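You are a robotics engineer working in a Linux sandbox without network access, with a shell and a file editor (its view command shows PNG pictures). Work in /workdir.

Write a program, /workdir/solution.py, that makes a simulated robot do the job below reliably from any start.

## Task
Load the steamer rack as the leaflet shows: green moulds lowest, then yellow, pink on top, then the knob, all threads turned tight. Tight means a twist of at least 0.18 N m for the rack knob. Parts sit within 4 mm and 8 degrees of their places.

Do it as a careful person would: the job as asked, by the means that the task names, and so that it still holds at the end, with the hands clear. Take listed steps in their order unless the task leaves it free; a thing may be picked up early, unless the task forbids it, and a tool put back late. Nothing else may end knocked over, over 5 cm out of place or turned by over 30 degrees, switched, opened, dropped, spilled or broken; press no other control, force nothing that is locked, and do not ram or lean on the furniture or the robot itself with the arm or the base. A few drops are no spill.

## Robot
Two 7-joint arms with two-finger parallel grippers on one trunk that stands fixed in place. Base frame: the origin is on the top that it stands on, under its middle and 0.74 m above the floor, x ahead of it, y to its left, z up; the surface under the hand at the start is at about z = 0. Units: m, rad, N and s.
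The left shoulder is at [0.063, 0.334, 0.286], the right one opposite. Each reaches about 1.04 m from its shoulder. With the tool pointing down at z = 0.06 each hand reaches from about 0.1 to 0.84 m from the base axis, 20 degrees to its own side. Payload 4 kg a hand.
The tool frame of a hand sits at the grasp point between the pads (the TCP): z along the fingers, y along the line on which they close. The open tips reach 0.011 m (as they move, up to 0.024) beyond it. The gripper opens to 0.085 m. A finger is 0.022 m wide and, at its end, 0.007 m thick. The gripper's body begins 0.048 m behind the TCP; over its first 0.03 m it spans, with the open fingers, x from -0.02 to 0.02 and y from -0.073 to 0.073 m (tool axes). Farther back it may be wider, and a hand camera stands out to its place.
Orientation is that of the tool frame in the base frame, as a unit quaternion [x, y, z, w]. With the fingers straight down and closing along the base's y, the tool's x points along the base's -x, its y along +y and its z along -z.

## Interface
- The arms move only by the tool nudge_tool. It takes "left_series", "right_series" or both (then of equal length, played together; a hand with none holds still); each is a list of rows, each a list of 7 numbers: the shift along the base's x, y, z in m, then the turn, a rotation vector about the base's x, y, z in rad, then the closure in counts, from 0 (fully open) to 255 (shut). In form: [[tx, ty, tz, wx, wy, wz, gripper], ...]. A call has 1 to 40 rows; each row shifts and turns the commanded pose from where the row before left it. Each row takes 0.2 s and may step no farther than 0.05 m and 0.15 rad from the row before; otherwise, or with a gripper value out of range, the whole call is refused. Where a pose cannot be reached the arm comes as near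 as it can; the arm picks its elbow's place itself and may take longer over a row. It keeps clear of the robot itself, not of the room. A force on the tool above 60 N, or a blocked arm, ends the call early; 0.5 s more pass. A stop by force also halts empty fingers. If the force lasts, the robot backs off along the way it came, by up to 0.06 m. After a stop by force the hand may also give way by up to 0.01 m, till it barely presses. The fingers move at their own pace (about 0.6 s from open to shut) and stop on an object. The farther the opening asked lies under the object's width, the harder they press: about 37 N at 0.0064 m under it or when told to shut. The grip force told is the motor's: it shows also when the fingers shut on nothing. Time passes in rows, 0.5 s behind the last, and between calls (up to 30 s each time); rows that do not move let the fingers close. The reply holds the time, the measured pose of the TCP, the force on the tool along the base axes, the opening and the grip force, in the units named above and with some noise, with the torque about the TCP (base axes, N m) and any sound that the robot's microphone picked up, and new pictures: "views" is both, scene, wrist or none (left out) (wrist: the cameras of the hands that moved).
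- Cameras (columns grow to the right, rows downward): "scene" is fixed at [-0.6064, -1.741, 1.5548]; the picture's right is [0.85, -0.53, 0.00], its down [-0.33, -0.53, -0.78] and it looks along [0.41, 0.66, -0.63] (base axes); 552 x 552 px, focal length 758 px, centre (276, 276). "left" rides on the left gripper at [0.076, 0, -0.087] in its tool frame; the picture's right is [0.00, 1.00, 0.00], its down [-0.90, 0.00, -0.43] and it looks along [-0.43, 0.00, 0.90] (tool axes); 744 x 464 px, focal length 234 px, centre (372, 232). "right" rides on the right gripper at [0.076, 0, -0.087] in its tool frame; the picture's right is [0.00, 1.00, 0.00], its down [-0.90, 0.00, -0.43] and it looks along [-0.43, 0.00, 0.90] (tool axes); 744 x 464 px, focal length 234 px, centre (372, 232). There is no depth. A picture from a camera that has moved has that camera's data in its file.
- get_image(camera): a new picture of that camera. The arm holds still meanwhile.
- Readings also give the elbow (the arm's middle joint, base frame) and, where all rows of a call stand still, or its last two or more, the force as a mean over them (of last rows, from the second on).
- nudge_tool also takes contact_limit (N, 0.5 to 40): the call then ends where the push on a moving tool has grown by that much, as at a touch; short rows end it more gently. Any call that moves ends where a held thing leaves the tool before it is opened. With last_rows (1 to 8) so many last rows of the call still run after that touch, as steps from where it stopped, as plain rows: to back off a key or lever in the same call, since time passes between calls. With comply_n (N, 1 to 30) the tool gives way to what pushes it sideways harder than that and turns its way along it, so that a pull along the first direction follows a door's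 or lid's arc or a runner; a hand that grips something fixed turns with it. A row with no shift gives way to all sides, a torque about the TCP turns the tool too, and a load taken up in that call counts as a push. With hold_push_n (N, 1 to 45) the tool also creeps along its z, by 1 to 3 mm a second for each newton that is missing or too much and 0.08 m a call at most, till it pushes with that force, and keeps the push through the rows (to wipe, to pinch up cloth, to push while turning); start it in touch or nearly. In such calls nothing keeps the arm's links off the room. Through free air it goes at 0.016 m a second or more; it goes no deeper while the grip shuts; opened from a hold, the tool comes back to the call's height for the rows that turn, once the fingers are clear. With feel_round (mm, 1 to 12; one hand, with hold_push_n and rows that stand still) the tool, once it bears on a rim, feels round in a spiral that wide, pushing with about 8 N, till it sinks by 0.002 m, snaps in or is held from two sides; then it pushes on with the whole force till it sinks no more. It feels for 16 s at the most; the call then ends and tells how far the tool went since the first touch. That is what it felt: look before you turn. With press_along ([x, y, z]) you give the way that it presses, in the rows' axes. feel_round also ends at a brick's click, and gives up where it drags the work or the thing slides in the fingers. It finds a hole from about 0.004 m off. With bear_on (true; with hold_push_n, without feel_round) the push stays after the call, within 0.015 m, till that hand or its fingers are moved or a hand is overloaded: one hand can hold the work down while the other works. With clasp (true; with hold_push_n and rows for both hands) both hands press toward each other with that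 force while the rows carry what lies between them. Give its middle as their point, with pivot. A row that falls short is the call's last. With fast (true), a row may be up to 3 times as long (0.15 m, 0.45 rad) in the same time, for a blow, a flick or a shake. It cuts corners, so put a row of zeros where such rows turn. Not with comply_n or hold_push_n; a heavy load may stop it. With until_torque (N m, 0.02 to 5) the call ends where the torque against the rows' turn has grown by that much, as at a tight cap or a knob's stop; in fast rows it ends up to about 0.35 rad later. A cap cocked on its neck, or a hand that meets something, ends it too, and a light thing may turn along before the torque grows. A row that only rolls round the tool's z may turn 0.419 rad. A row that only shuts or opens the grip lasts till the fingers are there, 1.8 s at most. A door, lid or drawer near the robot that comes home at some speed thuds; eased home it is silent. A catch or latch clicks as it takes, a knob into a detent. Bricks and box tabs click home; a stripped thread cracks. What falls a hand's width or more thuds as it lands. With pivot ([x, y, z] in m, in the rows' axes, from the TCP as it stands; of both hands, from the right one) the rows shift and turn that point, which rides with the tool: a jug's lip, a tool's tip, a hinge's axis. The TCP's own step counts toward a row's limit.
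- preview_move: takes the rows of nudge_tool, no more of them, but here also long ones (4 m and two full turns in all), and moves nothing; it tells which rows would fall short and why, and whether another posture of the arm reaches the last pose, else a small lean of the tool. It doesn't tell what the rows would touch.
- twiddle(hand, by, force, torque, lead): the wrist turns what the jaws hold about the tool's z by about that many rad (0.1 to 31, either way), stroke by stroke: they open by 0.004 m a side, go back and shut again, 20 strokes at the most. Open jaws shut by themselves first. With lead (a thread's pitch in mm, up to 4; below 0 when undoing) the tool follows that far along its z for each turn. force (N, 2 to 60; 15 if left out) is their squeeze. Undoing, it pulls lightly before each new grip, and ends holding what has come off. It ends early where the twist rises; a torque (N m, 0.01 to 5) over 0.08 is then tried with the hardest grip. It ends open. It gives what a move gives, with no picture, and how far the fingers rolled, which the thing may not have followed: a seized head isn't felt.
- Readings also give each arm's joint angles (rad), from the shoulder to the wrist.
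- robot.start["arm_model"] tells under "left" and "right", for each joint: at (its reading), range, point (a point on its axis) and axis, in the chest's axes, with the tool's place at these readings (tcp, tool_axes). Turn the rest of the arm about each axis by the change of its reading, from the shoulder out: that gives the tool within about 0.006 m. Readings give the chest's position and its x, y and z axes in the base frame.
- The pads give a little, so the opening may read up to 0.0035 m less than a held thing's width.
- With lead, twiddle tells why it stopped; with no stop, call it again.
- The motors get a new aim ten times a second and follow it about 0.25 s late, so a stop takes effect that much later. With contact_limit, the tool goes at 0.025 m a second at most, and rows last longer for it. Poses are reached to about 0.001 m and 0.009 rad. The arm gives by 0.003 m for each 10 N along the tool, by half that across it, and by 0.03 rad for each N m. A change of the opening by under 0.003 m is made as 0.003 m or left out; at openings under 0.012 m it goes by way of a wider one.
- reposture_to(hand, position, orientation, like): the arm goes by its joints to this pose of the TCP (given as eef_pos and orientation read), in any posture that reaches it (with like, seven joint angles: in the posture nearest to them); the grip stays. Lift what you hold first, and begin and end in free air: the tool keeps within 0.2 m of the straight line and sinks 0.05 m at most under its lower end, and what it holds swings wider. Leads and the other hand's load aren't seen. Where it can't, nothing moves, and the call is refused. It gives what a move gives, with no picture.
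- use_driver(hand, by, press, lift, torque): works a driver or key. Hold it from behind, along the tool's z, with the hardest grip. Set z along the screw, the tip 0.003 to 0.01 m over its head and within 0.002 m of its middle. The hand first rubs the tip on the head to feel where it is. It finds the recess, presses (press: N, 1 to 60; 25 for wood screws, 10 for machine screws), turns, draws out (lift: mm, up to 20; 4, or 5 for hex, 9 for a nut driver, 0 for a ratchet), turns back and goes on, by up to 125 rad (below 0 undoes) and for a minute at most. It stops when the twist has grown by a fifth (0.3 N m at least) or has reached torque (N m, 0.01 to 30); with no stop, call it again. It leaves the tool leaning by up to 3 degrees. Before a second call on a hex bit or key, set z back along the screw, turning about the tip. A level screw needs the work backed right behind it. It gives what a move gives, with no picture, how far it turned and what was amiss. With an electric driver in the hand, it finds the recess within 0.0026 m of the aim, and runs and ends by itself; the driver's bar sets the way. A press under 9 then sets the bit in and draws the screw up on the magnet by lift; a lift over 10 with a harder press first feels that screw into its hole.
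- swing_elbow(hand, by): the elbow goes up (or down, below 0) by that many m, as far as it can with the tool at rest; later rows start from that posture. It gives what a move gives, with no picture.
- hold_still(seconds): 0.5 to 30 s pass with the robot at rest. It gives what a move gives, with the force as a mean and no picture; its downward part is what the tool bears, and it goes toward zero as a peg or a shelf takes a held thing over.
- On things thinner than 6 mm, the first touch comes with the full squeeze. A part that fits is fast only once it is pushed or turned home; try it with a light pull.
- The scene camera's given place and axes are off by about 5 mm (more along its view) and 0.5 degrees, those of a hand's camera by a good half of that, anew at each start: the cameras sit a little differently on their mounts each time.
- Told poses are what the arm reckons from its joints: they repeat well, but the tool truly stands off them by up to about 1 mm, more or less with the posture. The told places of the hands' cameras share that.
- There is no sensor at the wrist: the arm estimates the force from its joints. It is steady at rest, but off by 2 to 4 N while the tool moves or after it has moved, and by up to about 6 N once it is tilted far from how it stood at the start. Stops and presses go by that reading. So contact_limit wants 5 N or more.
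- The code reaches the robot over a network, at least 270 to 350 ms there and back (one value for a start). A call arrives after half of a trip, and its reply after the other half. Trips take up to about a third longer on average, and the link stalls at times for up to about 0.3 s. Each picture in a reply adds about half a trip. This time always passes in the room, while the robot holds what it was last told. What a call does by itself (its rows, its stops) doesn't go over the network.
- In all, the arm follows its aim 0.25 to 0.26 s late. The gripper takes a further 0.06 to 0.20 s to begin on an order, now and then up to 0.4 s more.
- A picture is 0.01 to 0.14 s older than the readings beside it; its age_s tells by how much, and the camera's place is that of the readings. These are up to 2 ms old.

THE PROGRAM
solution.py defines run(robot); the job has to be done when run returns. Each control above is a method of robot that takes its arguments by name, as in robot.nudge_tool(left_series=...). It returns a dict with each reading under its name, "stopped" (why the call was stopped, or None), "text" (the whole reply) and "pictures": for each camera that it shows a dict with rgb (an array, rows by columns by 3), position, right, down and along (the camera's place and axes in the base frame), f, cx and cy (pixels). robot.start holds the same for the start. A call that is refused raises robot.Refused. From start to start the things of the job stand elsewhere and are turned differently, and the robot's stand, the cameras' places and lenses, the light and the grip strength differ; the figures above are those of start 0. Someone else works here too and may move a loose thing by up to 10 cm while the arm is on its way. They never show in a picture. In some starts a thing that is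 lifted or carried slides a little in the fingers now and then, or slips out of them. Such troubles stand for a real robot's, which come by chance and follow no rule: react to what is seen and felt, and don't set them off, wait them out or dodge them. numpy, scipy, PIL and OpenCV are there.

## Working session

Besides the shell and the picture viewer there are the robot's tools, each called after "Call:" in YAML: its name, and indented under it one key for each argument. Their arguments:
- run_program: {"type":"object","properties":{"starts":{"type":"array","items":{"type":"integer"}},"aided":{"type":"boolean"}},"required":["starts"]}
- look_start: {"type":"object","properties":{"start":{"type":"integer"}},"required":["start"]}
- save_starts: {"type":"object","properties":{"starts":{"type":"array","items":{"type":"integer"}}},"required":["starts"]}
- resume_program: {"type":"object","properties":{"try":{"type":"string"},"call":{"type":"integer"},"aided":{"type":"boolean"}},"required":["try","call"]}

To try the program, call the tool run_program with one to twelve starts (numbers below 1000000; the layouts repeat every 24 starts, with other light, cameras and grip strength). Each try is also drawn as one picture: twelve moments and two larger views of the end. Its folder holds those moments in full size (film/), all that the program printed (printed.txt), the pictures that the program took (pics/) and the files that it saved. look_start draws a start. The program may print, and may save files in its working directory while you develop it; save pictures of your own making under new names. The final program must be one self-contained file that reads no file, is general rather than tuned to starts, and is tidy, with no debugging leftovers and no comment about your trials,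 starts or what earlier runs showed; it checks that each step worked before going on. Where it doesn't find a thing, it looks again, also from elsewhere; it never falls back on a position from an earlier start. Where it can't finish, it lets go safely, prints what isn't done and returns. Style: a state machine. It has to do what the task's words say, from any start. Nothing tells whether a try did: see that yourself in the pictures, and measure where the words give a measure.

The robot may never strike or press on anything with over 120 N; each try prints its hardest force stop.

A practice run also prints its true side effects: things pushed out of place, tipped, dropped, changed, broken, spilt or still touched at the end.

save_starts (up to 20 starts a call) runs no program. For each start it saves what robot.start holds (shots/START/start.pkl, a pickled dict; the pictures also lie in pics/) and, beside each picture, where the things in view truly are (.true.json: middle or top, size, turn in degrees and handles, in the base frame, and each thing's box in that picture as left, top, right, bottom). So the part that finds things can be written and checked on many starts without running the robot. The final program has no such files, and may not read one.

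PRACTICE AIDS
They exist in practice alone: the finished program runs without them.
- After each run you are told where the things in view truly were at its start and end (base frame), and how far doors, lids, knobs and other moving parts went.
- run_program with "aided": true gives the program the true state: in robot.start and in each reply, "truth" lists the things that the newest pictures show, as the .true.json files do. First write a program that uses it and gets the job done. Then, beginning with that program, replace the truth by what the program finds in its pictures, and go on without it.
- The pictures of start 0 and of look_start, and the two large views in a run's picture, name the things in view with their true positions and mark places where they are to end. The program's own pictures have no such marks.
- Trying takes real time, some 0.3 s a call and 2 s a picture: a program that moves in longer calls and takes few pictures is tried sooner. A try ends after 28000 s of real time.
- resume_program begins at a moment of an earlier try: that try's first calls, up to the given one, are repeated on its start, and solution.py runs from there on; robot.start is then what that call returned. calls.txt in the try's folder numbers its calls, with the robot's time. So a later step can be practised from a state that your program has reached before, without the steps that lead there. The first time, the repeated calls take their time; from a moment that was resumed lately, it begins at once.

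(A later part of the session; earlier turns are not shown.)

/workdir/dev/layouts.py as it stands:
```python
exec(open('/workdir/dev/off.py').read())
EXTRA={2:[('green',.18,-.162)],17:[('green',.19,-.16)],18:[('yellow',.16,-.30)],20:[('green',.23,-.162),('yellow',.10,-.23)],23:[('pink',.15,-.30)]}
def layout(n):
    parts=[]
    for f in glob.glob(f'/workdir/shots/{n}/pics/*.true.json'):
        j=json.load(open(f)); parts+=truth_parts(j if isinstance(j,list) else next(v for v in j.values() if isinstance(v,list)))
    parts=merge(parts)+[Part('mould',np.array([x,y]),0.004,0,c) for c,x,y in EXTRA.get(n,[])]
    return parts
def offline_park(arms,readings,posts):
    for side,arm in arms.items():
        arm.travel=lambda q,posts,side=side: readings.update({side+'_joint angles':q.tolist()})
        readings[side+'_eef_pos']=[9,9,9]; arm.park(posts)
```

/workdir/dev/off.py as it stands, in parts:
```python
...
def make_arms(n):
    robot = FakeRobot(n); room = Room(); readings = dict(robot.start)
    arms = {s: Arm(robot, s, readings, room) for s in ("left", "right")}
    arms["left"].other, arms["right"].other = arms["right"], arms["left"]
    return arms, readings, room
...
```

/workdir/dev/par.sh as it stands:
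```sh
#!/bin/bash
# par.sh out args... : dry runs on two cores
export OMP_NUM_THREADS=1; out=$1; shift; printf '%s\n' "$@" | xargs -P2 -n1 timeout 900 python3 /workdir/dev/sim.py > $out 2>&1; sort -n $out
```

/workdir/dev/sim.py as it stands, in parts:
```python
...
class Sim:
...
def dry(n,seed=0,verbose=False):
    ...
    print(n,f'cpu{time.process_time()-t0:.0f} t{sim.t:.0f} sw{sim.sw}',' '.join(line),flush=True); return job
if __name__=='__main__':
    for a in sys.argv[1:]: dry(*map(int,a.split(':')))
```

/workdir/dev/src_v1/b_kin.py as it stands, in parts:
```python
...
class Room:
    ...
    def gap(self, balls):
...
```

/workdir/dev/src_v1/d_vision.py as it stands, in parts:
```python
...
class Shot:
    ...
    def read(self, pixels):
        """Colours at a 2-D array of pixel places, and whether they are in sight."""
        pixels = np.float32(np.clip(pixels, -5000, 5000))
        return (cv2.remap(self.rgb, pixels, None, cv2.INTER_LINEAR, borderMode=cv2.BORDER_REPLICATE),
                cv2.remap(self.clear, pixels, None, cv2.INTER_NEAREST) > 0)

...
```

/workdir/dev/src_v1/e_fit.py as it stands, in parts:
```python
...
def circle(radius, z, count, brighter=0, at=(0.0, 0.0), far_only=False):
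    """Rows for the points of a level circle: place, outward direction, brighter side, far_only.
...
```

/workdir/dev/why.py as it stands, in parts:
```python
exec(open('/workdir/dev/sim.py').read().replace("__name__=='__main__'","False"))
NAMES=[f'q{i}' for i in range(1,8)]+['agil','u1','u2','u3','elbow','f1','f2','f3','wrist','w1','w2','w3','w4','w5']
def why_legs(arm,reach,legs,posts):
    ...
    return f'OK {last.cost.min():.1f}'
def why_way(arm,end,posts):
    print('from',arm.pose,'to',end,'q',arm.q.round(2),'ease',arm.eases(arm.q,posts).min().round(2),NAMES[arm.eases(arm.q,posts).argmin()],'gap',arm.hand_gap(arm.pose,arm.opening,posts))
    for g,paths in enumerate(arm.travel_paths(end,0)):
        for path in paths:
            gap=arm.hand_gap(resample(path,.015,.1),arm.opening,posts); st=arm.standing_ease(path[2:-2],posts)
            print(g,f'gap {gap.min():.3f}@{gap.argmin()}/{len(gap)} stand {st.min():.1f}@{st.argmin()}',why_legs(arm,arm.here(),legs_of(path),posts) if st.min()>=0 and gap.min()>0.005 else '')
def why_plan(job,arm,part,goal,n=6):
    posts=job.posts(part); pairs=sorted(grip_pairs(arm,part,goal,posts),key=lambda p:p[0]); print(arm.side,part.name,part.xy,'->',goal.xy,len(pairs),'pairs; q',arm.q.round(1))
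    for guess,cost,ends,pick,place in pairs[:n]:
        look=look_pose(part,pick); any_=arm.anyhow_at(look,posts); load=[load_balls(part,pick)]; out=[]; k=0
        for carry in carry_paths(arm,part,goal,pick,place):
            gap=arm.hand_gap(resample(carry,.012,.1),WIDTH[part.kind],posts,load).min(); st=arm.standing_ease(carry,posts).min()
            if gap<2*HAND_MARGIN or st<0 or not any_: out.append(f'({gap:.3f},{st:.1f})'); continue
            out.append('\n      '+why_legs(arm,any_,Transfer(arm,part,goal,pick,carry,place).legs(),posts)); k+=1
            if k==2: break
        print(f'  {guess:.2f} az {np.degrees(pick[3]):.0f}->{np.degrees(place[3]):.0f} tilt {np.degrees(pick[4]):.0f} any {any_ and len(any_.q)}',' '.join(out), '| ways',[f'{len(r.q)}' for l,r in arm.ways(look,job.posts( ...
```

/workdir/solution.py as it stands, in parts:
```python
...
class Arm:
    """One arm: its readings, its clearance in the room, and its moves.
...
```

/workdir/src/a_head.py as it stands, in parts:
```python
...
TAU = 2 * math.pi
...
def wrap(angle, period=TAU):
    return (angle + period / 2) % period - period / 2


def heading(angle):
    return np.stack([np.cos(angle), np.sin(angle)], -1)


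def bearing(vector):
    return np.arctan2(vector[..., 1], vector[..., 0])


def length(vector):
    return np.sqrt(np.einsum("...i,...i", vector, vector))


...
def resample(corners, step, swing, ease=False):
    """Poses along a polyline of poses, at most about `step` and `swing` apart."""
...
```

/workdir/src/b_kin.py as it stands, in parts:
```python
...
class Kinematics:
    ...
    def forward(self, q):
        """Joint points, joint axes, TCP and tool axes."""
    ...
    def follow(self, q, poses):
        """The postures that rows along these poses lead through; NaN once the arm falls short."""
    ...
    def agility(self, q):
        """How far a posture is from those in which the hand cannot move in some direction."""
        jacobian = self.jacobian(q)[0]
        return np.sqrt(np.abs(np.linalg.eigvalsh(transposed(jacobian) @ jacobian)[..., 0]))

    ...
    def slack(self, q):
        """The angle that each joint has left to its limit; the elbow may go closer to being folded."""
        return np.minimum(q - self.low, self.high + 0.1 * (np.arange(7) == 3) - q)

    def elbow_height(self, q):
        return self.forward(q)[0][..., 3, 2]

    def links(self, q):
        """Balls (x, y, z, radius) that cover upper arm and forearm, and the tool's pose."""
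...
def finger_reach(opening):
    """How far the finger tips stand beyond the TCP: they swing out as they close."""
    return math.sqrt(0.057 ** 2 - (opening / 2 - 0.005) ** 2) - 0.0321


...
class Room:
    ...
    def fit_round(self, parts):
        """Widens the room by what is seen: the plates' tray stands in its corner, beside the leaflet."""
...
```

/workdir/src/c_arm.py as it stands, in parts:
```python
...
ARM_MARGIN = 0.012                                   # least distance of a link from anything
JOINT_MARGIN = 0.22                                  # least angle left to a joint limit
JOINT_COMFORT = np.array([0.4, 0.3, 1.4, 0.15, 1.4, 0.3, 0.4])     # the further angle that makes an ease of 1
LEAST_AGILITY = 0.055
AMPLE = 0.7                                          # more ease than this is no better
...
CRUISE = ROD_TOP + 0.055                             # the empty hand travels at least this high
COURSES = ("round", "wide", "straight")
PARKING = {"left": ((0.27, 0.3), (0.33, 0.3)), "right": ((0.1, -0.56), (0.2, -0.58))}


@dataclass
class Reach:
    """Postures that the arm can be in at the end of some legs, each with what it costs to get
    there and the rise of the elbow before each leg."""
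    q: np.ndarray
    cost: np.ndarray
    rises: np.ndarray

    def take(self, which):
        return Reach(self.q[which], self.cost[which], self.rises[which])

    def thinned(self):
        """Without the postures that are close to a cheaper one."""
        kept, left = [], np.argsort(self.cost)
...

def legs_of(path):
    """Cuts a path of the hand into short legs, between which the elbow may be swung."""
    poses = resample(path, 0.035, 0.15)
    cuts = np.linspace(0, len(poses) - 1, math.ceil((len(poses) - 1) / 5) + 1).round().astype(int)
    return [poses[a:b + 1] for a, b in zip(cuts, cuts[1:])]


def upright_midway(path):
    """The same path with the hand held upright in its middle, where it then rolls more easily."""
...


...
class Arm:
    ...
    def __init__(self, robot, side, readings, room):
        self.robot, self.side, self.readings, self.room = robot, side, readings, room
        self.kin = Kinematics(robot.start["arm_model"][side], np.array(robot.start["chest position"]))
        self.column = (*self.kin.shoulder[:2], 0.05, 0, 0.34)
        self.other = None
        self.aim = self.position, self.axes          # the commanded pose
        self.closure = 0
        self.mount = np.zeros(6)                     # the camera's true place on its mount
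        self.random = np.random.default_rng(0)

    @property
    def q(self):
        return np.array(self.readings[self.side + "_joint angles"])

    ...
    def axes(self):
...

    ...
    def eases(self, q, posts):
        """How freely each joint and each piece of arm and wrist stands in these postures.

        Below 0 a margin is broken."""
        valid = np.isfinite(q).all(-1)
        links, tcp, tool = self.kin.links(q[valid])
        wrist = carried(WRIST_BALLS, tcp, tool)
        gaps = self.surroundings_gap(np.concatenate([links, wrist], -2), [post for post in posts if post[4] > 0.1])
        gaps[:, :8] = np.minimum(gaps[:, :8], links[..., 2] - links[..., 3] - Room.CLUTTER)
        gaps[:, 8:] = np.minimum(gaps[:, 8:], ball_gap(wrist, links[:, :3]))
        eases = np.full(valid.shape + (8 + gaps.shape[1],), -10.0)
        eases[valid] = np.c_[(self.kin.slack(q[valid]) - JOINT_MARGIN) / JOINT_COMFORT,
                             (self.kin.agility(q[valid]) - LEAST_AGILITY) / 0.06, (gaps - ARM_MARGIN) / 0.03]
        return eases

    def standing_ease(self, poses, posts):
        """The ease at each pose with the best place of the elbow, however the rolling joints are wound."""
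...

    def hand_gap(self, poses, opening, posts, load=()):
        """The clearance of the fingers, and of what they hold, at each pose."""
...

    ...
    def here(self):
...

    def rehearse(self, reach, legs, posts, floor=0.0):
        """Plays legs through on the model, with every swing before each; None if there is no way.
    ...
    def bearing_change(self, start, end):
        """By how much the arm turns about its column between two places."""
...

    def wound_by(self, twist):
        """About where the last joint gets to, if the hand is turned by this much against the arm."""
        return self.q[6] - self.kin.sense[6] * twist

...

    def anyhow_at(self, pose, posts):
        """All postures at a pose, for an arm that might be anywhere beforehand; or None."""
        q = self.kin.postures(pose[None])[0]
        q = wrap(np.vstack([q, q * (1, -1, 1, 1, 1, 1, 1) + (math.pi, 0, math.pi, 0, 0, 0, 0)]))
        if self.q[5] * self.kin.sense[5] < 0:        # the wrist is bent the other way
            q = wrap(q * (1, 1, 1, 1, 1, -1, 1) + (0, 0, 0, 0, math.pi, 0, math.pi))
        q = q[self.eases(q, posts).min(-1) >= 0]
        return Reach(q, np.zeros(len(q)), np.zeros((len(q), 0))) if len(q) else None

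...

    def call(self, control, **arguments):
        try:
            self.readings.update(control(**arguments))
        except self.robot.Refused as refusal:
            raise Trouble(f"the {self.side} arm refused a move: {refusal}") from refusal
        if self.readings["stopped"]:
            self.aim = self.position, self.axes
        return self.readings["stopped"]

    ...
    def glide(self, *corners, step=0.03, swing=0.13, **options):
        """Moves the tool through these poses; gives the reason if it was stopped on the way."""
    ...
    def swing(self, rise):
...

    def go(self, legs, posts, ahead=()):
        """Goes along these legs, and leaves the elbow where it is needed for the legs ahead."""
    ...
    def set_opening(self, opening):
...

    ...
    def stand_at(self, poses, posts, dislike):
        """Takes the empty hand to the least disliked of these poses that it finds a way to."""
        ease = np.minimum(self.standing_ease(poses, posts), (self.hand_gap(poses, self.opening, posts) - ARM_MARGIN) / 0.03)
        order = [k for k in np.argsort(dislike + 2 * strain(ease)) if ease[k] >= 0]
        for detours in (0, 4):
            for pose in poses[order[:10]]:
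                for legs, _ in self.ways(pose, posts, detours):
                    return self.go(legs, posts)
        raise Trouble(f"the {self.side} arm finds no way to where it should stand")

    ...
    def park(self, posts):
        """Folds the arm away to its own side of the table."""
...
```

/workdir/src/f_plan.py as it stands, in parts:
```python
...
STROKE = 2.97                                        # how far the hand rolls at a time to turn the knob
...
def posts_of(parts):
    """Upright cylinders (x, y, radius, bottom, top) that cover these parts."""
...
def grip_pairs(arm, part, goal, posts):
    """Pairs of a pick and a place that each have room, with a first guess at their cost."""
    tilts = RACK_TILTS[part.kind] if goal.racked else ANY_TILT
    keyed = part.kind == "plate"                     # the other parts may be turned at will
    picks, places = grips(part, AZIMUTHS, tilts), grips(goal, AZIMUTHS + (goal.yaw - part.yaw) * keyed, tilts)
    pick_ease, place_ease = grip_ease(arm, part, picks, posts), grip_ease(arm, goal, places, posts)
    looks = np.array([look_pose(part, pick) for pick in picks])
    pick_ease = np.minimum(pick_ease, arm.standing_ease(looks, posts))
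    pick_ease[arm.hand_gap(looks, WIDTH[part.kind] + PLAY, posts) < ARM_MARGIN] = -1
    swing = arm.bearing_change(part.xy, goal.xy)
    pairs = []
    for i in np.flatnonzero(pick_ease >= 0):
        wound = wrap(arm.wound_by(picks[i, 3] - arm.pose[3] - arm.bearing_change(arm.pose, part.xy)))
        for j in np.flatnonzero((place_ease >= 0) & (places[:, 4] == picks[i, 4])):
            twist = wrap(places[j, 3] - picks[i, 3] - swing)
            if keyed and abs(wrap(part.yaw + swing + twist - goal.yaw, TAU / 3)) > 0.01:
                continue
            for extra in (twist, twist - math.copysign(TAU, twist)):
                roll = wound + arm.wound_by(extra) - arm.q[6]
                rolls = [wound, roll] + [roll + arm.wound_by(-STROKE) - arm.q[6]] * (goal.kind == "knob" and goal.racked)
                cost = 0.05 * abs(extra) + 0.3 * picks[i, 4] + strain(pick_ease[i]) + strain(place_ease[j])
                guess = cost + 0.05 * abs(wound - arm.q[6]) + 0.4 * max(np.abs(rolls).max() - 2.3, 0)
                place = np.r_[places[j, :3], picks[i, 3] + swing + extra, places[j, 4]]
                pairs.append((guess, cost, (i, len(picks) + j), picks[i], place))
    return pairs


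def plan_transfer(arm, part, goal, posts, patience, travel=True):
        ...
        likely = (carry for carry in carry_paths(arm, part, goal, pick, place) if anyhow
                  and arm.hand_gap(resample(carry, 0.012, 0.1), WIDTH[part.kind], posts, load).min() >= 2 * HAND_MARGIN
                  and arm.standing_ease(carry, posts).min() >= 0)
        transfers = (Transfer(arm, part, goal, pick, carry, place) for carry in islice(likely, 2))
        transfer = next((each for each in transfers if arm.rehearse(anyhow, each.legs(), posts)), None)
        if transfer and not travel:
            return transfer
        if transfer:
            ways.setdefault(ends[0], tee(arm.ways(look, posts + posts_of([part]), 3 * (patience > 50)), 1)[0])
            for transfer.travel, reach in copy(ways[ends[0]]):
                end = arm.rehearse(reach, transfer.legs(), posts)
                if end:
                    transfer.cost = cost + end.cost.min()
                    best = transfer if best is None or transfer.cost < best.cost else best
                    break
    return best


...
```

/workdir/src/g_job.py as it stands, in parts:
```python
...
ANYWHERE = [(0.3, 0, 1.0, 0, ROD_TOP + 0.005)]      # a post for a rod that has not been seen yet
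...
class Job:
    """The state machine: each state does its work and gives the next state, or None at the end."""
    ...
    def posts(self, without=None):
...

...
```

```bash
cd /workdir; python3 - <<'E'
s=open('src/c_arm.py').read()
a=s.index('    def wound_by(self'); b=s.index('    def anyhow_at')
s=s[:a]+'''    def winding(self, twist):
        """About how far the last joint turns, if the hand is turned by this much against the arm."""
        return -self.kin.sense[6] * twist

    def path(self, start, end, level, ramp, course):
        """A path of the hand between two poses: straight, round the arm's column, or wider round it.

        Over the share `ramp` of the way at each end the hand goes to and from the level."""
        share = np.linspace(0, 1, 10)
        path = start + share[:, None] * (end - start)
        if course != "straight":
            column = self.kin.shoulder[:2]
            radius = np.interp(share, (0, 1), length(path[[0, -1], :2] - column))
            radius += 0.09 * np.sin(math.pi * share) * (course == "wide")
            angle = bearing(start[:2] - column) + share * self.bearing_change(start, end)
            path[:, :2] = column + radius[:, None] * heading(angle)
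        path[:, 2] = np.interp(share, (0, ramp, 1 - ramp, 1), (start[2], level, level, end[2])) if ramp else level
        return np.vstack([start, path, end])

    def extended(self, way, end, posts):
        """A way of the empty hand, taken on to a pose; or None."""
        start, level = way.end, max(CRUISE, (way.end[2] + end[2]) / 2)
        least_gap = min(ARM_MARGIN, self.hand_gap(start, self.opening, posts) - 0.002)
        least_ease = min(0, self.eases(way.reach.q, posts).min(-1).max())
        paths = [self.path(start, end, level, ramp, course) for ramp in (1 / 3, 0) for course in COURSES]
        if abs(end[3] - start[3] - self.bearing_change(start, end)) > 1 and min(start[4], end[4]) > 0.2:
            paths = [variant for path in paths for variant in (upright_midway(path), path)]
        likely = (path for path in paths if self.hand_gap(resample(path, 0.015, 0.1), self.opening, posts).min() >= least_gap
                  and self.standing_ease(path[2:-2], posts).min() >= least_ease)
        for path in islice(likely, 2 if way.legs else 3):
            reach = self.rehearse(way.reach, legs_of(path), posts)
            if reach:
                return Way(way.legs + legs_of(path), end, reach)
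        return None

    def detours(self, posts):
        """Ways to begin a journey with: none at first, then ever longer manoeuvres."""
        found = {"": Way([], self.pose, self.here())}
        yield found[""]
        for name in MANOEUVRES:
            way = found.get(name[:-1])
            if way:
                end = np.r_[way.end[:2], max(way.end[2], CRUISE), way.end[3], 0]
                if name[-1] in HUB_DISTANCE:
                    end[:3] = *(self.kin.shoulder[:2] + HUB_DISTANCE[name[-1]] * heading(HUB_BEARING[self.side])), CRUISE
                    end[3] += self.bearing_change(way.end, end) - self.winding(way.roll)
                else:
                    end[3] += 1.6 if name[-1] == "+" else -1.6
                found[name] = self.extended(way, end, posts)
                if found[name]:
                    yield found[name]

    def ways(self, end, posts, count):
        """Ways of the empty hand to a pose, either way round for the wrist, over this many detours."""
        if self.known_detours is None:
            self.known_detours = tee(self.detours(posts), 1)[0]
        for detour in islice(copy(self.known_detours), count + 1):
            unturned = detour.end[3] + self.bearing_change(detour.end, end)
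            rolls = {by: abs(detour.roll + self.winding(by)) for by in wrap(end[3] - unturned) + TAU * np.arange(-1, 2)}
            for by in sorted(rolls, key=rolls.get):
                way = rolls[by] < 3.8 and self.extended(detour, np.r_[end[:3], unturned + by, end[4]], posts)
                if way:
                    yield way

'''+s[b:]
s=s.replace('''def legs_of(path):''','''@dataclass
class Way:
    """Legs for the hand from where it stands, the pose that they end in, and the arm's postures there."""
    legs: list
    end: np.ndarray
    reach: Reach

    @property
    def roll(self):
        return self.reach.q[self.reach.cost.argmin(), 6]


def legs_of(path):''')
s=s.replace('''PARKING = {"left": ((0.27, 0.3), (0.33, 0.3)), "right": ((0.1, -0.56), (0.2, -0.58))}
''','''PARKING = {"left": ((0.28, 0.5), (0.34, 0.29), (0.27, 0.3)), "right": ((0.13, -0.61), (0.1, -0.56))}

# An elbow cannot be swung over the top of its circle, but rolling the hand (+, -) pushes it over.
# There is room for that at the hub (h), and closer in (i) a shoulder that bends backwards comes right.
MANOEUVRES = ("+", "-", "h", "h+", "h-", "i", "+h", "-h", "ih", "ih+", "ih-", "+h+", "+h-", "-h+", "-h-", "+i", "-i")
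HUB_BEARING = {"left": -0.7, "right": -1.3}
HUB_DISTANCE = {"h": 0.3, "i": 0.2}
''')
s=s.replace('''        self.random = np.random.default_rng(0)
''','''        self.known_detours = None                    # these hold till an arm moves
''')
s=s.replace('''    def call(self, control, **arguments):
        try:''','''    def call(self, control, **arguments):
        self.known_detours = self.other.known_detours = None
        try:''')
s=s.replace('''        for detours in (0, 4):
            for pose in poses[order[:10]]:
                for legs, _ in self.ways(pose, posts, detours):
                    return self.go(legs, posts)
''','''        for count, candidates in ((0, 4), (len(MANOEUVRES), 10)):
            for pose in poses[order[:candidates]]:
                for way in self.ways(pose, posts, count):
                    return self.go(way.legs, posts)
''')
s=s.replace('''        eases = np.full(valid.shape + (8 + gaps.shape[1],), -10.0)
        eases[valid] = np.c_[(self.kin.slack(q[valid]) - JOINT_MARGIN) / JOINT_COMFORT,
                             (self.kin.agility(q[valid]) - LEAST_AGILITY) / 0.06, (gaps - ARM_MARGIN) / 0.03]
''','''        eases = np.full(valid.shape + (9 + gaps.shape[1],), -10.0)
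        eases[valid] = np.c_[(self.kin.slack(q[valid]) - JOINT_MARGIN) / JOINT_COMFORT,
                             (self.kin.agility(q[valid]) - LEAST_AGILITY) / 0.06,
                             np.maximum(AMPLE + q[valid, 1] * self.kin.sense[1], 0.2), (gaps - ARM_MARGIN) / 0.03]
''')
open('src/c_arm.py','w').write(s)
s=open('src/f_plan.py').read()
s=s.replace("wrap(arm.wound_by(picks[i, 3] - arm.pose[3] - arm.bearing_change(arm.pose, part.xy)))","wrap(arm.q[6] + arm.winding(picks[i, 3] - arm.pose[3] - arm.bearing_change(arm.pose, part.xy)))")
s=s.replace("roll = wound + arm.wound_by(extra) - arm.q[6]","roll = wound + arm.winding(extra)").replace("[roll + arm.wound_by(-STROKE) - arm.q[6]]","[roll + arm.winding(-STROKE)]")
s=s.replace('''            ways.setdefault(ends[0], tee(arm.ways(look, posts + posts_of([part]), 3 * (patience > 50)), 1)[0])
            for transfer.travel, reach in copy(ways[ends[0]]):
                end = arm.rehearse(reach, transfer.legs(), posts)
                if end:
                    transfer.cost = cost + end.cost.min()
''','''            ways.setdefault(ends[0], tee(arm.ways(look, posts + posts_of([part]), len(MANOEUVRES)), 1)[0])
            for way in copy(ways[ends[0]]):
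                if best and best.cost < cost + way.reach.cost.min():
                    break
                end = arm.rehearse(way.reach, transfer.legs(), posts)
                if end:
                    transfer.travel, transfer.cost = way.legs, cost + end.cost.min()
''')
open('src/f_plan.py','w').write(s)
s=open('dev/why.py').read()
s=s.replace("['agil',","['agil','flip',").replace("[f'{len(r.q)}' for l,r in arm.ways(look,job.posts())]","[f'{len(w.legs)}:{len(w.reach.q)}' for w in arm.ways(look,job.posts(),20)]")
a=s.index('def why_way'); b=s.index('def why_plan'); s=s[:a]+s[b:]
open('dev/why.py','w').write(s)
E
sed -i 's/timeout 900/timeout ${TMO:-280}/' dev/par.sh; timeout 570 dev/par.sh /tmp/a.txt 0 17 1 3 2 4; cat /tmp/a.txt | wc -l
```

```text
0 cpu7 t20 sw1 survey0s pL1.3 FAIL green mould the left arm finds no way to where it should stand l[ 0.4  0.9 -0.9  1.3 -0.   1.3  1.7] r[-1.5  0.1 -0.2  2.1  0.   1.  -1.9]
1 cpu6 t26 sw2 survey0s pL1.0 FAIL green mould the left arm finds no way to where it should stand l[ 0.8  0.9 -0.6  1.  -0.2  1.5  1.9] r[ 0.5 -0.4  1.6  2.1  0.4  1.   2.5]
2 cpu68 t388 sw36 survey0s pL1.8 mR0.4 mR0.4 mR0.7 sL3.8 pL3.2 mR0.8 mR0.5 mR0.3 sL~2.1 sL2.1 pL3.1 mR0.4 mR0.3 FAIL pink mould no way was found to bring a pink mould to the rack l[ 0.5  0.8  2.   2.2  2.4 -1.5 -0.3] r[-2.4  0.8 -1.8  2.1  0.8  1.4  0.9]
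3 cpu2 t23 sw2 survey0s pL0.6 FAIL green mould the left arm has no room to go on l[ 0.7  1.1 -0.5  0.6 -0.2  1.7  1.9] r[-0.9  0.1  0.4  2.1 -0.   1.  -2.4]
4 cpu22 t138 sw5 survey0s pR0.9 mR0.4 mR0.6 mR0.5 sL1.3 FAIL plate the left arm has no room to go on l[ 0.6  0.1 -0.1  2.1  0.   1.   1.2] r[-0.9  0.1  0.5  2.1 -0.   1.  -1. ]
17 cpu121 t224 sw24 survey0s pL5.6 mR2.2(92s) mR0.8 mL0.8 sL1.4 FAIL plate the left arm has no room to go on l[ 1.1  0.6  0.5  1.7  0.1  1.4 -2.5] r[-0.2  0.8  2.   2.1 -0.7  1.4  0.3]
6
```

```bash
cd /workdir; cat > /tmp/d2.py <<'E'
exec(open('/workdir/dev/why.py').read())
_r=Arm.rehearse; _g=Arm.go; LOG=[]
def go(self,legs,posts,ahead=()):
    LOG.clear(); LOG.append(f'GO {self.side} {len(legs)} {len(ahead)} pose {self.pose}')
    def reh(s,reach,lg,p,floor=0.):
        r=_r(s,reach,lg,p,floor); e=s.eases(s.q,p); LOG.append(f'   reh {len(lg)} q {s.q.round(2)} ease {e.min():.2f} {NAMES[e.argmin()]} '+('' if r is None else f'{len(r.q)} {r.cost.min():.2f} {r.rises[r.cost.argmin()]}'))
        if r is None: Arm.rehearse=_r; LOG.append(why_legs(s,reach,lg,p))
        return r
    Arm.rehearse=reh
    try: _g(self,legs,posts,ahead)
    finally: Arm.rehearse=_r
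Arm.go=go
for n in sys.argv[1:]: dry(int(n)); print('\n'.join(LOG))
E
OMP_NUM_THREADS=1 timeout 300 python3 /tmp/d2.py 3 4; cat > /tmp/d10.py <<'E'
exec(open('/workdir/dev/why.py').read())
ims=[]
for n in range(24):
    arms,R,room=make_arms(n); room.fit_round(layout(n)); out=[]
    for a in arms.values():
        l=a.kin.links(a.q)[0]; x,y,z,r=l.T; b,w=room.shelf_front-x,0.675-z
        sh=np.where((b>0)&(w>0),np.hypot(b,w),np.maximum(b,w))-r; out.append(f'{sh.min():.3f}@{sh.argmin()} wall {(room.side_wall-y-r).min():.3f}')
    print(n,round(room.shelf_front,3),out)
    if n in(0,1,2,7):
        p=arms['left'].robot.start['pictures']['scene']; im=np.ascontiguousarray(cv2.resize(np.asarray(p['rgb'])[...,::-1],None,fx=2,fy=2)); F=np.column_stack([p[k] for k in('right','down','along')])
        tx=np.mean([q.xy[0] for q in layout(n) if q.kind=='plate'])
        for y in np.arange(-.9,.6,.05):
            r=(np.array([tx,y,.675])-p['position'])@F; cv2.circle(im,tuple(np.int32(2*(np.array([p['cx'],p['cy']])+p['f']*r[:2]/r[2]))),2,(0,0,255),-1)
        ims.append(im[:520,200:950])
cv2.imwrite('/workdir/pics/z.png',np.vstack([np.hstack(ims[:2]),np.hstack(ims[2:])]))
E
rm -f pics/z.png; python3 /tmp/d10.py
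```

```text
3 cpu2 t23 sw2 survey0s pL0.6 FAIL green mould the left arm has no room to go on l[ 0.7  1.1 -0.5  0.6 -0.2  1.7  1.9] r[-0.9  0.1  0.4  2.1 -0.   1.  -2.4]
GO left 3 0 pose [ 0.335 -0.218  0.213  0.262  0.663]
   reh 3 q [ 0.64  1.14 -0.76  0.61  0.03  1.7   1.8 ] ease 0.42 q6 1 0.51 [0.02 0.   0.  ]
   reh 3 q [ 0.69  1.1  -0.54  0.62 -0.15  1.7   1.87] ease 0.40 q6 
leg 1/3 [ 0.34 -0.22  0.21  0.26  0.66]->[ 0.34 -0.05  0.22  0.82  0.44] n13 elbow -0.0 q[ 0.7  1.1 -0.4  0.6 -0.3  1.7  1.9] elbow -0.2 q[ 0.6  1.2 -1.2  0.6  0.4  1.7  1.7]
4 cpu26 t138 sw5 survey0s pR0.9 mR0.4(12s) mR0.6 mR0.5 sL1.3 FAIL plate the left arm has no room to go on l[ 0.6  0.1 -0.1  2.1  0.   1.   1.2] r[-0.9  0.1  0.5  2.1 -0.   1.  -1. ]
GO left 11 5 pose [ 0.295 -0.131  0.213 -4.189  0.663]
   reh 16 q [ 1.22  0.28  0.11  2.13  0.17  0.08 -0.24] ease 0.37 agil 10 0.90 [ 0.     0.     0.     0.     0.     0.     0.     0.     0.     0.     0.     0.     0.     0.    -0.021  0.   ]
   reh 12 q [ 0.57  0.1  -0.13  2.07  0.02  0.97  1.19] ease 0.80 flip 
leg 11/12 [ 0.35 -0.05  0.22 -2.72  0.66]->[ 0.29 -0.14  0.22 -3.42  0.66] n1 f3 -0.3 q[ 1.2  0.6 -0.1  1.6  0.8  1.2 -2.2]
0 0.305 ['-0.010@7 wall 0.140', '0.091@7 wall 0.740']
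1 0.255 ['0.001@7 wall 0.105', '-0.003@7 wall 0.669']
2 0.255 ['-0.010@3 wall 0.281', '0.013@3 wall 0.862']
3 0.338 ['0.016@3 wall 0.079', '-0.007@6 wall 0.728']
4 0.298 ['0.014@5 wall 0.112', '0.006@4 wall 0.762']
5 0.355 ['0.015@5 wall 0.217', '-0.017@7 wall 0.605']
6 0.255 ['0.029@7 wall 0.346', '0.014@3 wall 0.861']
7 0.355 ['0.006@5 wall 0.186', '0.008@5 wall 0.823']
8 0.339 ['-0.008@4 wall 0.165', '0.013@5 wall 0.809']
9 0.314 ['0.011@5 wall 0.070', '-0.013@4 wall 0.659']
10 0.337 ['-0.004@7 wall 0.078', '-0.010@7 wall 0.801']
11 0.299 ['-0.020@7 wall 0.133', '-0.010@6 wall 0.716']
12 0.355 ['0.007@3 wall 0.170', '0.006@6 wall 0.719']
13 0.32 ['-0.012@5 wall 0.178', '0.004@3 wall 0.813']
14 0.355 ['0.004@7 wall 0.169', '0.005@5 wall 0.779']
15 0.305 ['0.007@5 wall 0.109', '0.010@4 wall 0.766']
16 0.326 ['0.016@7 wall 0.100', '-0.012@4 wall 0.713']
17 0.255 ['-0.012@4 wall 0.256', '0.010@3 wall 0.822']
18 0.344 ['0.002@4 wall 0.162', '0.028@5 wall 0.823']
19 0.355 ['0.005@3 wall 0.197', '0.002@5 wall 0.788']
20 0.305 ['0.006@3 wall 0.148', '0.001@4 wall 0.867']
21 0.305 ['-0.005@7 wall 0.118', '-0.015@7 wall 0.678']
22 0.327 ['-0.009@3 wall 0.194', '-0.030@7 wall 0.744']
23 0.344 ['-0.003@3 wall 0.219', '-0.028@7 wall 0.841']
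```

View /workdir/pics/z.png

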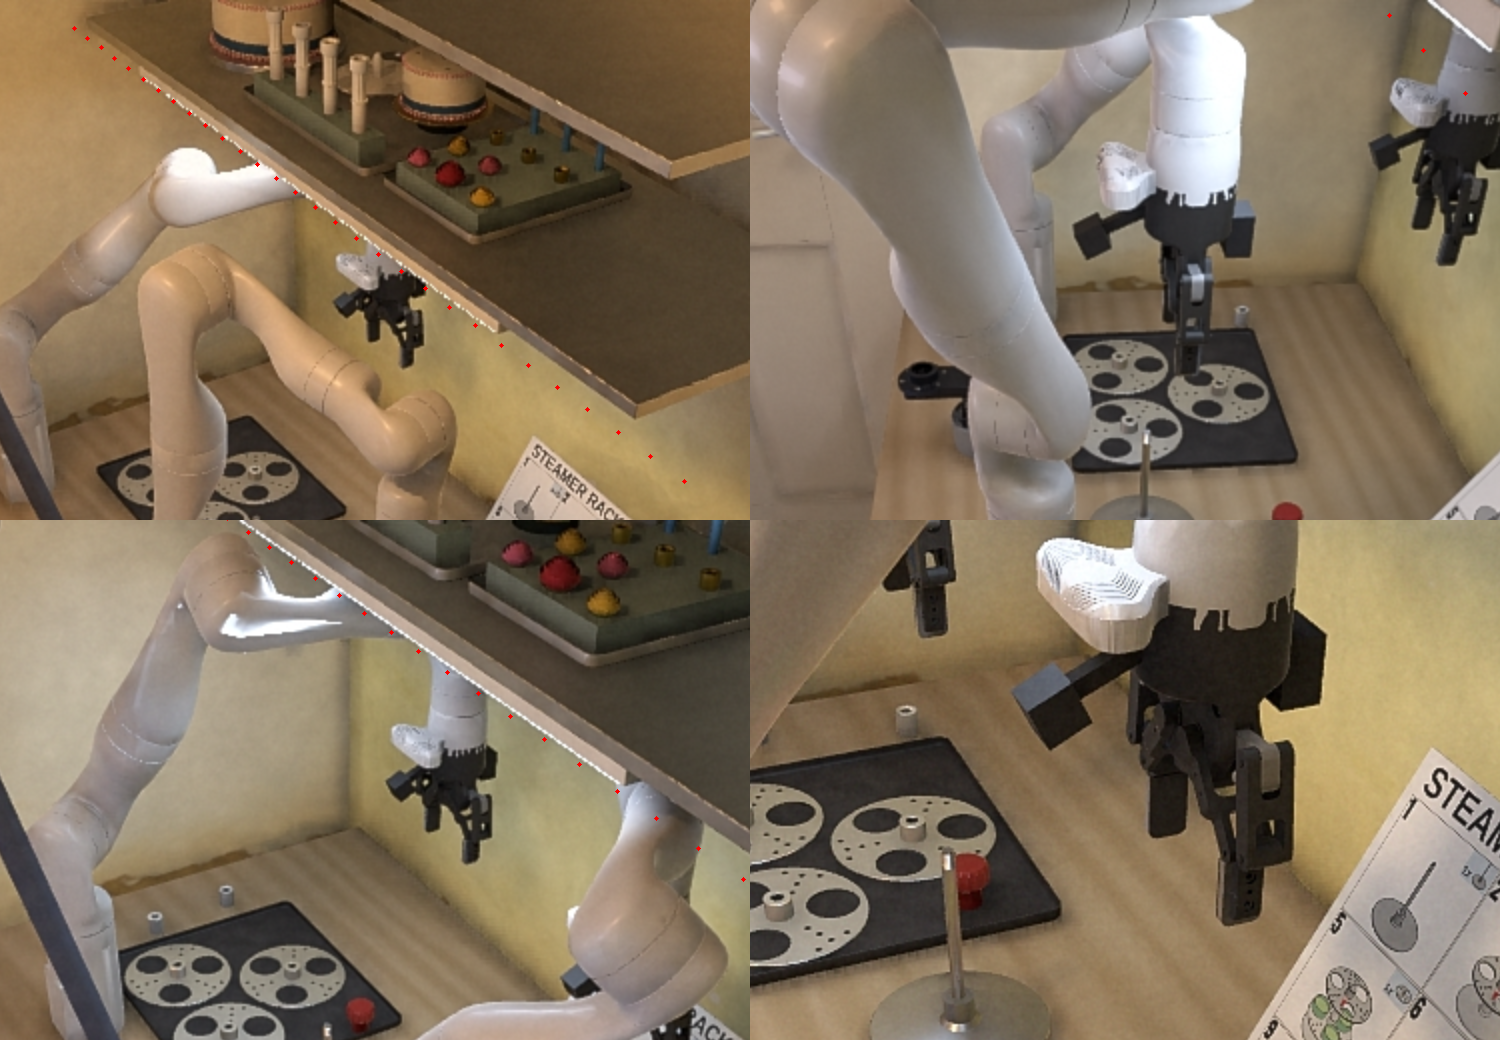

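```bash
cd /workdir; cat > dev/e9.py <<'E'
np.set_printoptions(precision=3, suppress=True, linewidth=200)
def run(robot):
    from PIL import Image
    job = Job(robot); R = job.arms["left"].readings
    room = job.room; room.side_wall = 0.59; room.shelf_front = 0.305; room.leaflet_front=0.44
    job.arms["left"].park(ANYWHERE)
    arm = job.arms["right"]
    arm.stand_at(np.array([(0.13, -0.61, 0.25, 1.8, 0.0)]), ANYWHERE)
    arm.set_opening(0)
    def mv(p, **o):
        p = np.array(p, float); c = np.vstack([arm.pose, p]); c[:, 3] = np.unwrap(c[:, 3])
        t = arm.kin.follow(arm.q, resample(c, .03, .13)); e = arm.eases(t, ANYWHERE).min(0)
        s = arm.glide(p, **o); tip = arm.position + finger_reach(0.0) * arm.axes[:, 2]
        print(p, "ease %.1f@%d" % (e.min(), e.argmin()), "q", arm.q.round(1), "tip", tip.round(4), "F", R.get("right_contact_force"), s)
    def pic(name):
        if hasattr(robot, "get_image"):
            p = robot.get_image(camera="right")["pictures"]["right"]; Image.fromarray(np.asarray(p["rgb"], np.uint8)).save(name + ".png")
    A = 3.14 + 0.0; T = 2.3
    mv((0.1, -0.85, 0.4, 1.7, 1.2)); mv((0.08, -0.85, 0.52, 1.7, T)); mv((0.35, -0.75, 0.55, 2.2, T)); mv((0.55, -0.4, 0.55, 3.0, T)); mv((0.55, -0.15, 0.55, 3.4, T))
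    pic("under")
    for x in (0.55, 0.45):
        mv((x, -0.15, 0.62, 3.4, T)); mv((x, -0.15, 0.72, 3.4, T), contact_limit=6); mv((x, -0.15, 0.6, 3.4, T))
    for x in (0.4, 0.36, 0.335, 0.315, 0.295, 0.275):
        mv((x, -0.05, 0.6, 3.9, T)); mv((x, -0.05, 0.72, 3.9, T), contact_limit=6); mv((x, -0.05, 0.6, 3.9, T))
    pic("edge")
E
cat > /tmp/d3.py <<'E'
exec(open('/workdir/dev/sim.py').read().replace("__name__=='__main__'","False"))
exec(open(sys.argv[1]).read())
s=Sim(20); s.start['t']=0
run(s)
E
cd /tmp; OMP_NUM_THREADS=1 timeout 500 python3 /tmp/d3.py /workdir/dev/e9.py | cut -c1-170
```

```text
Traceback (most recent call last):
  File "/tmp/d3.py", line 4, in <module>
    run(s)
    ~~~^^^
  File "<string>", line 8, in run
TypeError: Arm.stand_at() missing 1 required positional argument: 'dislike'
```

```bash
cd /tmp; sed -i 's/0.25, 1.8, 0.0)\]), ANYWHERE)/0.25, 1.8, 0.0)]), ANYWHERE, 0)/' /workdir/dev/e9.py; OMP_NUM_THREADS=1 timeout 500 python3 /tmp/d3.py /workdir/dev/e9.py | cut -c1-170
```

```text
[ 0.1  -0.85  0.4   1.7   1.2 ] ease -10.0@0 q [-2.4 -0.  -0.8  2.2 -2.7  0.3  2.8] tip [ 0.103 -0.873  0.391] F [0.0, 0.0, 0.0] None
[ 0.08 -0.85  0.52  1.7   2.3 ] ease -2.0@6 q [-2.1  0.8 -0.7  2.4 -2.7  2.   3.6] tip [ 0.082 -0.868  0.536] F [0.0, 0.0, 0.0] None
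[ 0.35 -0.75  0.55  2.2   2.3 ] ease -2.3@6 q [-1.6  0.7 -0.9  2.4 -2.8  2.   3.7] tip [ 0.361 -0.765  0.566] F [0.0, 0.0, 0.0] None
[ 0.55 -0.4   0.55  3.    2.3 ] ease -2.7@6 q [-0.9  0.8 -1.   2.4 -2.8  2.   3.9] tip [ 0.568 -0.403  0.566] F [0.0, 0.0, 0.0] None
[ 0.55 -0.15  0.55  3.4   2.3 ] ease -3.1@6 q [-0.3  0.9 -1.1  2.3 -2.8  2.   4.1] tip [ 0.568 -0.145  0.566] F [0.0, 0.0, 0.0] None
[ 0.55 -0.15  0.62  3.4   2.3 ] ease -3.1@6 q [-0.4  0.7 -1.3  2.3 -3.   1.8  4. ] tip [ 0.568 -0.145  0.636] F [0.0, 0.0, 0.0] None
[ 0.55 -0.15  0.72  3.4   2.3 ] ease -2.9@6 q [-0.7  0.5 -1.5  2.1 -3.2  1.5  3.9] tip [ 0.568 -0.145  0.736] F [0.0, 0.0, 0.0] None
[ 0.55 -0.15  0.6   3.4   2.3 ] ease -2.9@6 q [-0.4  0.8 -1.2  2.3 -2.9  1.8  4. ] tip [ 0.568 -0.145  0.616] F [0.0, 0.0, 0.0] None
[ 0.45 -0.15  0.62  3.4   2.3 ] ease -3.0@6 q [-0.4  0.6 -1.4  2.5 -3.2  2.   4.1] tip [ 0.468 -0.145  0.636] F [0.0, 0.0, 0.0] None
[ 0.45 -0.15  0.72  3.4   2.3 ] ease -3.1@6 q [-0.8  0.5 -1.9  2.3 -3.3  1.6  4.1] tip [ 0.468 -0.145  0.736] F [0.0, 0.0, 0.0] None
[ 0.45 -0.15  0.6   3.4   2.3 ] ease -3.1@6 q [-0.3  0.6 -1.3  2.5 -3.2  2.1  4. ] tip [ 0.468 -0.145  0.616] F [0.0, 0.0, 0.0] None
[ 0.4  -0.05  0.6   3.9   2.3 ] ease -2.9@6 q [-0.3  0.7 -1.3  2.5 -2.8  1.8  3.8] tip [ 0.413 -0.037  0.616] F [0.0, 0.0, 0.0] None
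[ 0.4  -0.05  0.72  3.9   2.3 ] ease -2.5@6 q [-0.9  0.5 -1.9  2.3 -3.1  1.3  3.6] tip [ 0.413 -0.037  0.736] F [0.0, 0.0, 0.0] None
[ 0.4  -0.05  0.6   3.9   2.3 ] ease -2.3@6 q [-0.3  0.6 -1.3  2.5 -2.8  1.9  3.8] tip [ 0.413 -0.037  0.616] F [0.0, 0.0, 0.0] None
[ 0.36 -0.05  0.6   3.9   2.3 ] ease -2.5@6 q [-0.2  0.6 -1.3  2.6 -3.   2.   3.8] tip [ 0.373 -0.037  0.616] F [0.0, 0.0, 0.0] None
[ 0.36 -0.05  0.72  3.9   2.3 ] ease -2.5@6 q [-0.9  0.4 -2.1  2.4 -3.2  1.4  3.7] tip [ 0.373 -0.037  0.736] F [0.0, 0.0, 0.0] None
[ 0.36 -0.05  0.6   3.9   2.3 ] ease -2.2@6 q [-0.2  0.5 -1.2  2.6 -3.   2.   3.7] tip [ 0.373 -0.037  0.616] F [0.0, 0.0, 0.0] None
[ 0.335 -0.05   0.6    3.9    2.3  ] ease -2.3@6 q [-0.1  0.5 -1.2  2.7 -3.1  2.1  3.8] tip [ 0.348 -0.037  0.616] F [0.0, 0.0, 0.0] None
[ 0.335 -0.05   0.72   3.9    2.3  ] ease -2.3@6 q [-1.   0.4 -2.2  2.4 -3.2  1.4  3.7] tip [ 0.348 -0.037  0.736] F [0.0, 0.0, 0.0] None
[ 0.335 -0.05   0.6    3.9    2.3  ] ease -10.0@0 q [-1.5  6.8 -3.8  3.8 -1.3 11.6  6.4] tip [ 0.348 -0.037  0.616] F [0.0, 0.0, 0.0] None
[ 0.315 -0.05   0.6    3.9    2.3  ] ease -10.0@0 q [-1.1  5.9 -7.9  2.9 -6.4 10.5  5.6] tip [ 0.328 -0.037  0.616] F [0.0, 0.0, 0.0] None
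[ 0.315 -0.05   0.72   3.9    2.3  ] ease -31.4@5 q [-0.3  5.8 -7.1  2.4 -6.2 11.3  5.8] tip [ 0.328 -0.037  0.736] F [0.0, 0.0, 0.0] None
[ 0.315 -0.05   0.6    3.9    2.3  ] ease -31.5@5 q [-1.3  5.9 -8.1  2.7 -6.4 10.6  5.8] tip [ 0.328 -0.037  0.616] F [0.0, 0.0, 0.0] None
[ 0.295 -0.05   0.6    3.9    2.3  ] ease -29.2@5 q [-1.2  5.9 -8.1  2.7 -6.4 10.6  5.9] tip [ 0.308 -0.037  0.616] F [0.0, 0.0, 0.0] None
[ 0.295 -0.05   0.72   3.9    2.3  ] ease -29.7@5 q [-0.8  6.8 -8.6  2.4 -6.5 11.   7.1] tip [ 0.308 -0.037  0.736] F [0.0, 0.0, 0.0] None
[ 0.295 -0.05   0.6    3.9    2.3  ] ease -30.7@5 q [ 0.2  6.7 -7.4  2.7 -6.4 10.4  6.8] tip [ 0.308 -0.037  0.616] F [0.0, 0.0, 0.0] None
[ 0.275 -0.05   0.6    3.9    2.3  ] ease -28.5@5 q [ 0.3  6.7 -7.5  2.8 -6.6 10.3  6.8] tip [ 0.288 -0.037  0.616] F [0.0, 0.0, 0.0] None
[ 0.275 -0.05   0.72   3.9    2.3  ] ease -29.5@5 q [-0.8  6.8 -8.6  2.5 -6.6 11.   7.2] tip [ 0.288 -0.037  0.736] F [0.0, 0.0, 0.0] None
[ 0.275 -0.05   0.6    3.9    2.3  ] ease -30.6@5 q [-1.1  5.9 -8.1  2.8 -6.5 10.6  5.9] tip [ 0.288 -0.037  0.616] F [0.0, 0.0, 0.0] None
```

```bash
cd /workdir; cat > dev/e9.py <<'E'
np.set_printoptions(precision=3, suppress=True, linewidth=200)
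def run(robot):
    job = Job(robot); R = job.arms["left"].readings
    room = job.room; room.side_wall = 0.59; room.shelf_front = 0.305; room.leaflet_front=0.44
    job.arms["left"].park(ANYWHERE)
    arm = job.arms["right"]
    def rep(tag, s):
        l = arm.kin.links(arm.q)[0]; j, ax = arm.kin.forward(arm.q)[:2]; g = room.gap(l)
        print(tag, "gaps", g[3:], "elbow", j[3], "ax", ax[3].round(2), "wrist", j[5], "ax", ax[5].round(2), "q", arm.q.round(2).tolist(), "F", R.get("right_contact_force"), s)
    def probe(tag, start, end, low):
        start, end = np.array(start, float), np.array(end, float)
        arm.stand_at(start[None], ANYWHERE, 0); end[3] += arm.pose[3] - start[3]; start = arm.pose
        if low is not None: arm.swing(low - arm.kin.elbow_height(arm.q))
        rep(tag + " from", None)
        s = arm.glide(end, contact_limit=6); rep(tag + " to  ", s); arm.glide(start)
    probe("deep", (0.5, -0.12, 0.27, 3.6, 0), (0.5, -0.12, 0.37, 3.6, 0), 0.53)
    probe("lamp", (0.33, -0.12, 0.27, 3.6, 0), (0.33, -0.12, 0.37, 3.6, 0), 0.55)
    probe("lamp2", (0.295, -0.12, 0.27, 3.6, 0), (0.295, -0.12, 0.39, 3.6, 0), 0.55)
    probe("nolamp", (0.33, -0.45, 0.27, 3.0, 0), (0.33, -0.45, 0.39, 3.0, 0), 0.55)
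    probe("elbow", (0.38, -0.2, 0.22, 3.4, 0), (0.56, -0.1, 0.22, 3.4, 0), 0.72)
    probe("elbow2", (0.38, -0.4, 0.22, 3.0, 0), (0.56, -0.42, 0.3, 3.0, 0), 0.72)
E
cd /tmp; OMP_NUM_THREADS=1 timeout 500 python3 /tmp/d3.py /workdir/dev/e9.py | cut -c1-230
```

```text
deep from gaps [0.06 0.06 0.06 0.06 0.04] elbow [ 0.398 -0.412  0.524] ax [-0.55  0.06  0.83] wrist [ 0.5  -0.12  0.58] ax [-0.94  0.34  0.  ] q [-0.2, 0.99, -1.63, 1.36, 1.0, 1.73, -0.76] F [0.0, 0.0, 0.0] None
deep to   gaps [ 0.047  0.031  0.006 -0.023 -0.06 ] elbow [ 0.373 -0.383  0.563] ax [-0.65  0.    0.76] wrist [ 0.5  -0.12  0.68] ax [-0.89  0.45  0.  ] q [-0.13, 0.87, -1.65, 1.09, 0.95, 1.94, -0.65] F [0.0, 0.0, 0.0] None
lamp from gaps [0.06  0.06  0.06  0.056 0.04 ] elbow [ 0.377 -0.429  0.545] ax [-0.64 -0.16  0.76] wrist [ 0.33 -0.12  0.58] ax [-0.99 -0.13  0.  ] q [-0.26, 0.92, -1.89, 1.82, 0.86, 1.67, -1.25] F [0.0, 0.0, 0.0] None
lamp to   gaps [ 0.027  0.016 -0.004 -0.028 -0.06 ] elbow [ 0.345 -0.419  0.583] ax [-0.72 -0.23  0.66] wrist [ 0.33 -0.12  0.68] ax [-1.   -0.03  0.  ] q [-0.25, 0.8, -1.98, 1.56, 0.76, 1.87, -1.15] F [0.0, 0.0, 0.0] None
lamp2 from gaps [0.06  0.06  0.06  0.056 0.041] elbow [ 0.38  -0.421  0.545] ax [-0.63 -0.24  0.74] wrist [ 0.295 -0.12   0.58 ] ax [-0.97 -0.26  0.  ] q [-0.23, 0.92, -1.96, 1.89, 0.83, 1.67, -1.37] F [0.0, 0.0, 0.0] None
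lamp2 to   gaps [ 0.021  0.006 -0.017 -0.045 -0.045] elbow [ 0.341 -0.411  0.589] ax [-0.72 -0.33  0.62] wrist [ 0.295 -0.12   0.7  ] ax [-0.99 -0.14  0.  ] q [-0.23, 0.78, -2.07, 1.57, 0.72, 1.92, -1.25] F [0.0, 0.0, 0.0] None
nolamp from gaps [0.06 0.06 0.06 0.06 0.04] elbow [ 0.096 -0.658  0.548] ax [-0.5   0.48  0.72] wrist [ 0.33 -0.45  0.58] ax [-0.65  0.76  0.  ] q [-1.42, 0.91, -2.0, 1.94, 0.8, 1.66, -0.85] F [0.0, 0.0, 0.0] None
nolamp to   gaps [ 0.06   0.06   0.052 -0.013 -0.08 ] elbow [ 0.089 -0.619  0.591] ax [-0.61  0.52  0.6 ] wrist [ 0.33 -0.45  0.7 ] ax [-0.56  0.83  0.  ] q [-1.42, 0.77, -2.12, 1.61, 0.68, 1.91, -0.74] F [0.0, 0.0, 0.0] None
elbow from gaps [0.06  0.031 0.024 0.058 0.06 ] elbow [ 0.176 -0.379  0.688] ax [-0.5   0.83  0.24] wrist [ 0.38 -0.2   0.53] ax [-0.64  0.77  0.  ] q [-0.34, 0.31, -0.91, 1.92, 0.29, 1.04, -0.44] F [0.0, 0.0, 0.0] None
elbow to   gaps [0.014 0.044 0.06  0.06  0.025] elbow [ 0.345 -0.319  0.596] ax [-0.54  0.7   0.46] wrist [ 0.56 -0.1   0.53] ax [-0.7   0.71  0.  ] q [0.06, 0.75, -0.75, 1.22, 0.5, 1.35, -0.52] F [0.0, 0.0, 0.0] None
elbow2 from gaps [0.06  0.06  0.037 0.056 0.06 ] elbow [ 0.114 -0.405  0.697] ax [0.11 0.98 0.16] wrist [ 0.38 -0.4   0.53] ax [0.01 1.   0.  ] q [-0.87, 0.23, -0.77, 1.98, 0.19, 1.01, -0.13] F [0.0, 0.0, 0.0] None
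elbow2 to   gaps [ 0.001 -0.01   0.002  0.01   0.01 ] elbow [ 0.249 -0.456  0.64 ] ax [-0.05  0.94  0.35] wrist [ 0.56 -0.42  0.61] ax [-0.09  1.    0.  ] q [-0.56, 0.58, -0.69, 1.22, 0.36, 1.47, -0.24] F [0.0, 0.0, 0.0] None
```

```bash
cd /workdir; python3 - <<'E'
s=open('dev/e9.py').read()
a=s.index('    probe("elbow"')
s=s[:a]+'''    for tag, start, end in (("elbow", (0.56, 0.0, 0.2, 3.7, 0), (0.44, -0.03, 0.27, 2.4, 0)), ("elbow2", (0.57, -0.15, 0.2, 3.4, 0), (0.5, -0.1, 0.3, 2.4, 0))):
        probe(tag, start, end, 0.585)
'''
s=s.replace('s = arm.glide(end, contact_limit=6)','print(np.round([room.gap(arm.kin.links(q)[0]).min() for q in arm.kin.follow(arm.q, resample([start, end], .02, .2))], 3)); s = arm.glide(end, contact_limit=6)')
open('dev/e9.py','w').write(s)
E
cd /tmp; OMP_NUM_THREADS=1 timeout 500 python3 /tmp/d3.py /workdir/dev/e9.py | cut -c1-230 | tail -6
```

```text
lamp2 from gaps [0.06  0.06  0.06  0.056 0.041] elbow [ 0.38  -0.421  0.545] ax [-0.63 -0.24  0.74] wrist [ 0.295 -0.12   0.58 ] ax [-0.97 -0.26  0.  ] q [-0.23, 0.92, -1.96, 1.89, 0.83, 1.67, -1.37] F [0.0, 0.0, 0.0] None
[ 0.041  0.024  0.007 -0.01  -0.026 -0.041 -0.045 -0.045]
lamp2 to   gaps [ 0.021  0.006 -0.017 -0.045 -0.045] elbow [ 0.341 -0.411  0.589] ax [-0.72 -0.33  0.62] wrist [ 0.295 -0.12   0.7  ] ax [-0.99 -0.14  0.  ] q [-0.23, 0.78, -2.07, 1.57, 0.72, 1.92, -1.25] F [0.0, 0.0, 0.0] None
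nolamp from gaps [0.06 0.06 0.06 0.06 0.04] elbow [ 0.096 -0.658  0.548] ax [-0.5   0.48  0.72] wrist [ 0.33 -0.45  0.58] ax [-0.65  0.76  0.  ] q [-1.42, 0.91, -2.0, 1.94, 0.8, 1.66, -0.85] F [0.0, 0.0, 0.0] None
[ 0.04   0.023  0.006 -0.011 -0.028 -0.045 -0.062 -0.079]
nolamp to   gaps [ 0.06   0.06   0.052 -0.013 -0.08 ] elbow [ 0.089 -0.619  0.591] ax [-0.61  0.52  0.6 ] wrist [ 0.33 -0.45  0.7 ] ax [-0.56  0.83  0.  ] q [-1.42, 0.77, -2.12, 1.61, 0.68, 1.91, -0.74] F [0.0, 0.0, 0.0] NoneTraceback (most recent call last):
  File "/tmp/d3.py", line 4, in <module>
    run(s)
    ~~~^^^
  File "<string>", line 21, in run
  File "<string>", line 12, in probe
  File "/workdir/src/c_arm.py", line 345, in stand_at
    raise Trouble(f"the {self.side} arm finds no way to where it should stand")
Trouble: the right arm finds no way to where it should stand
```

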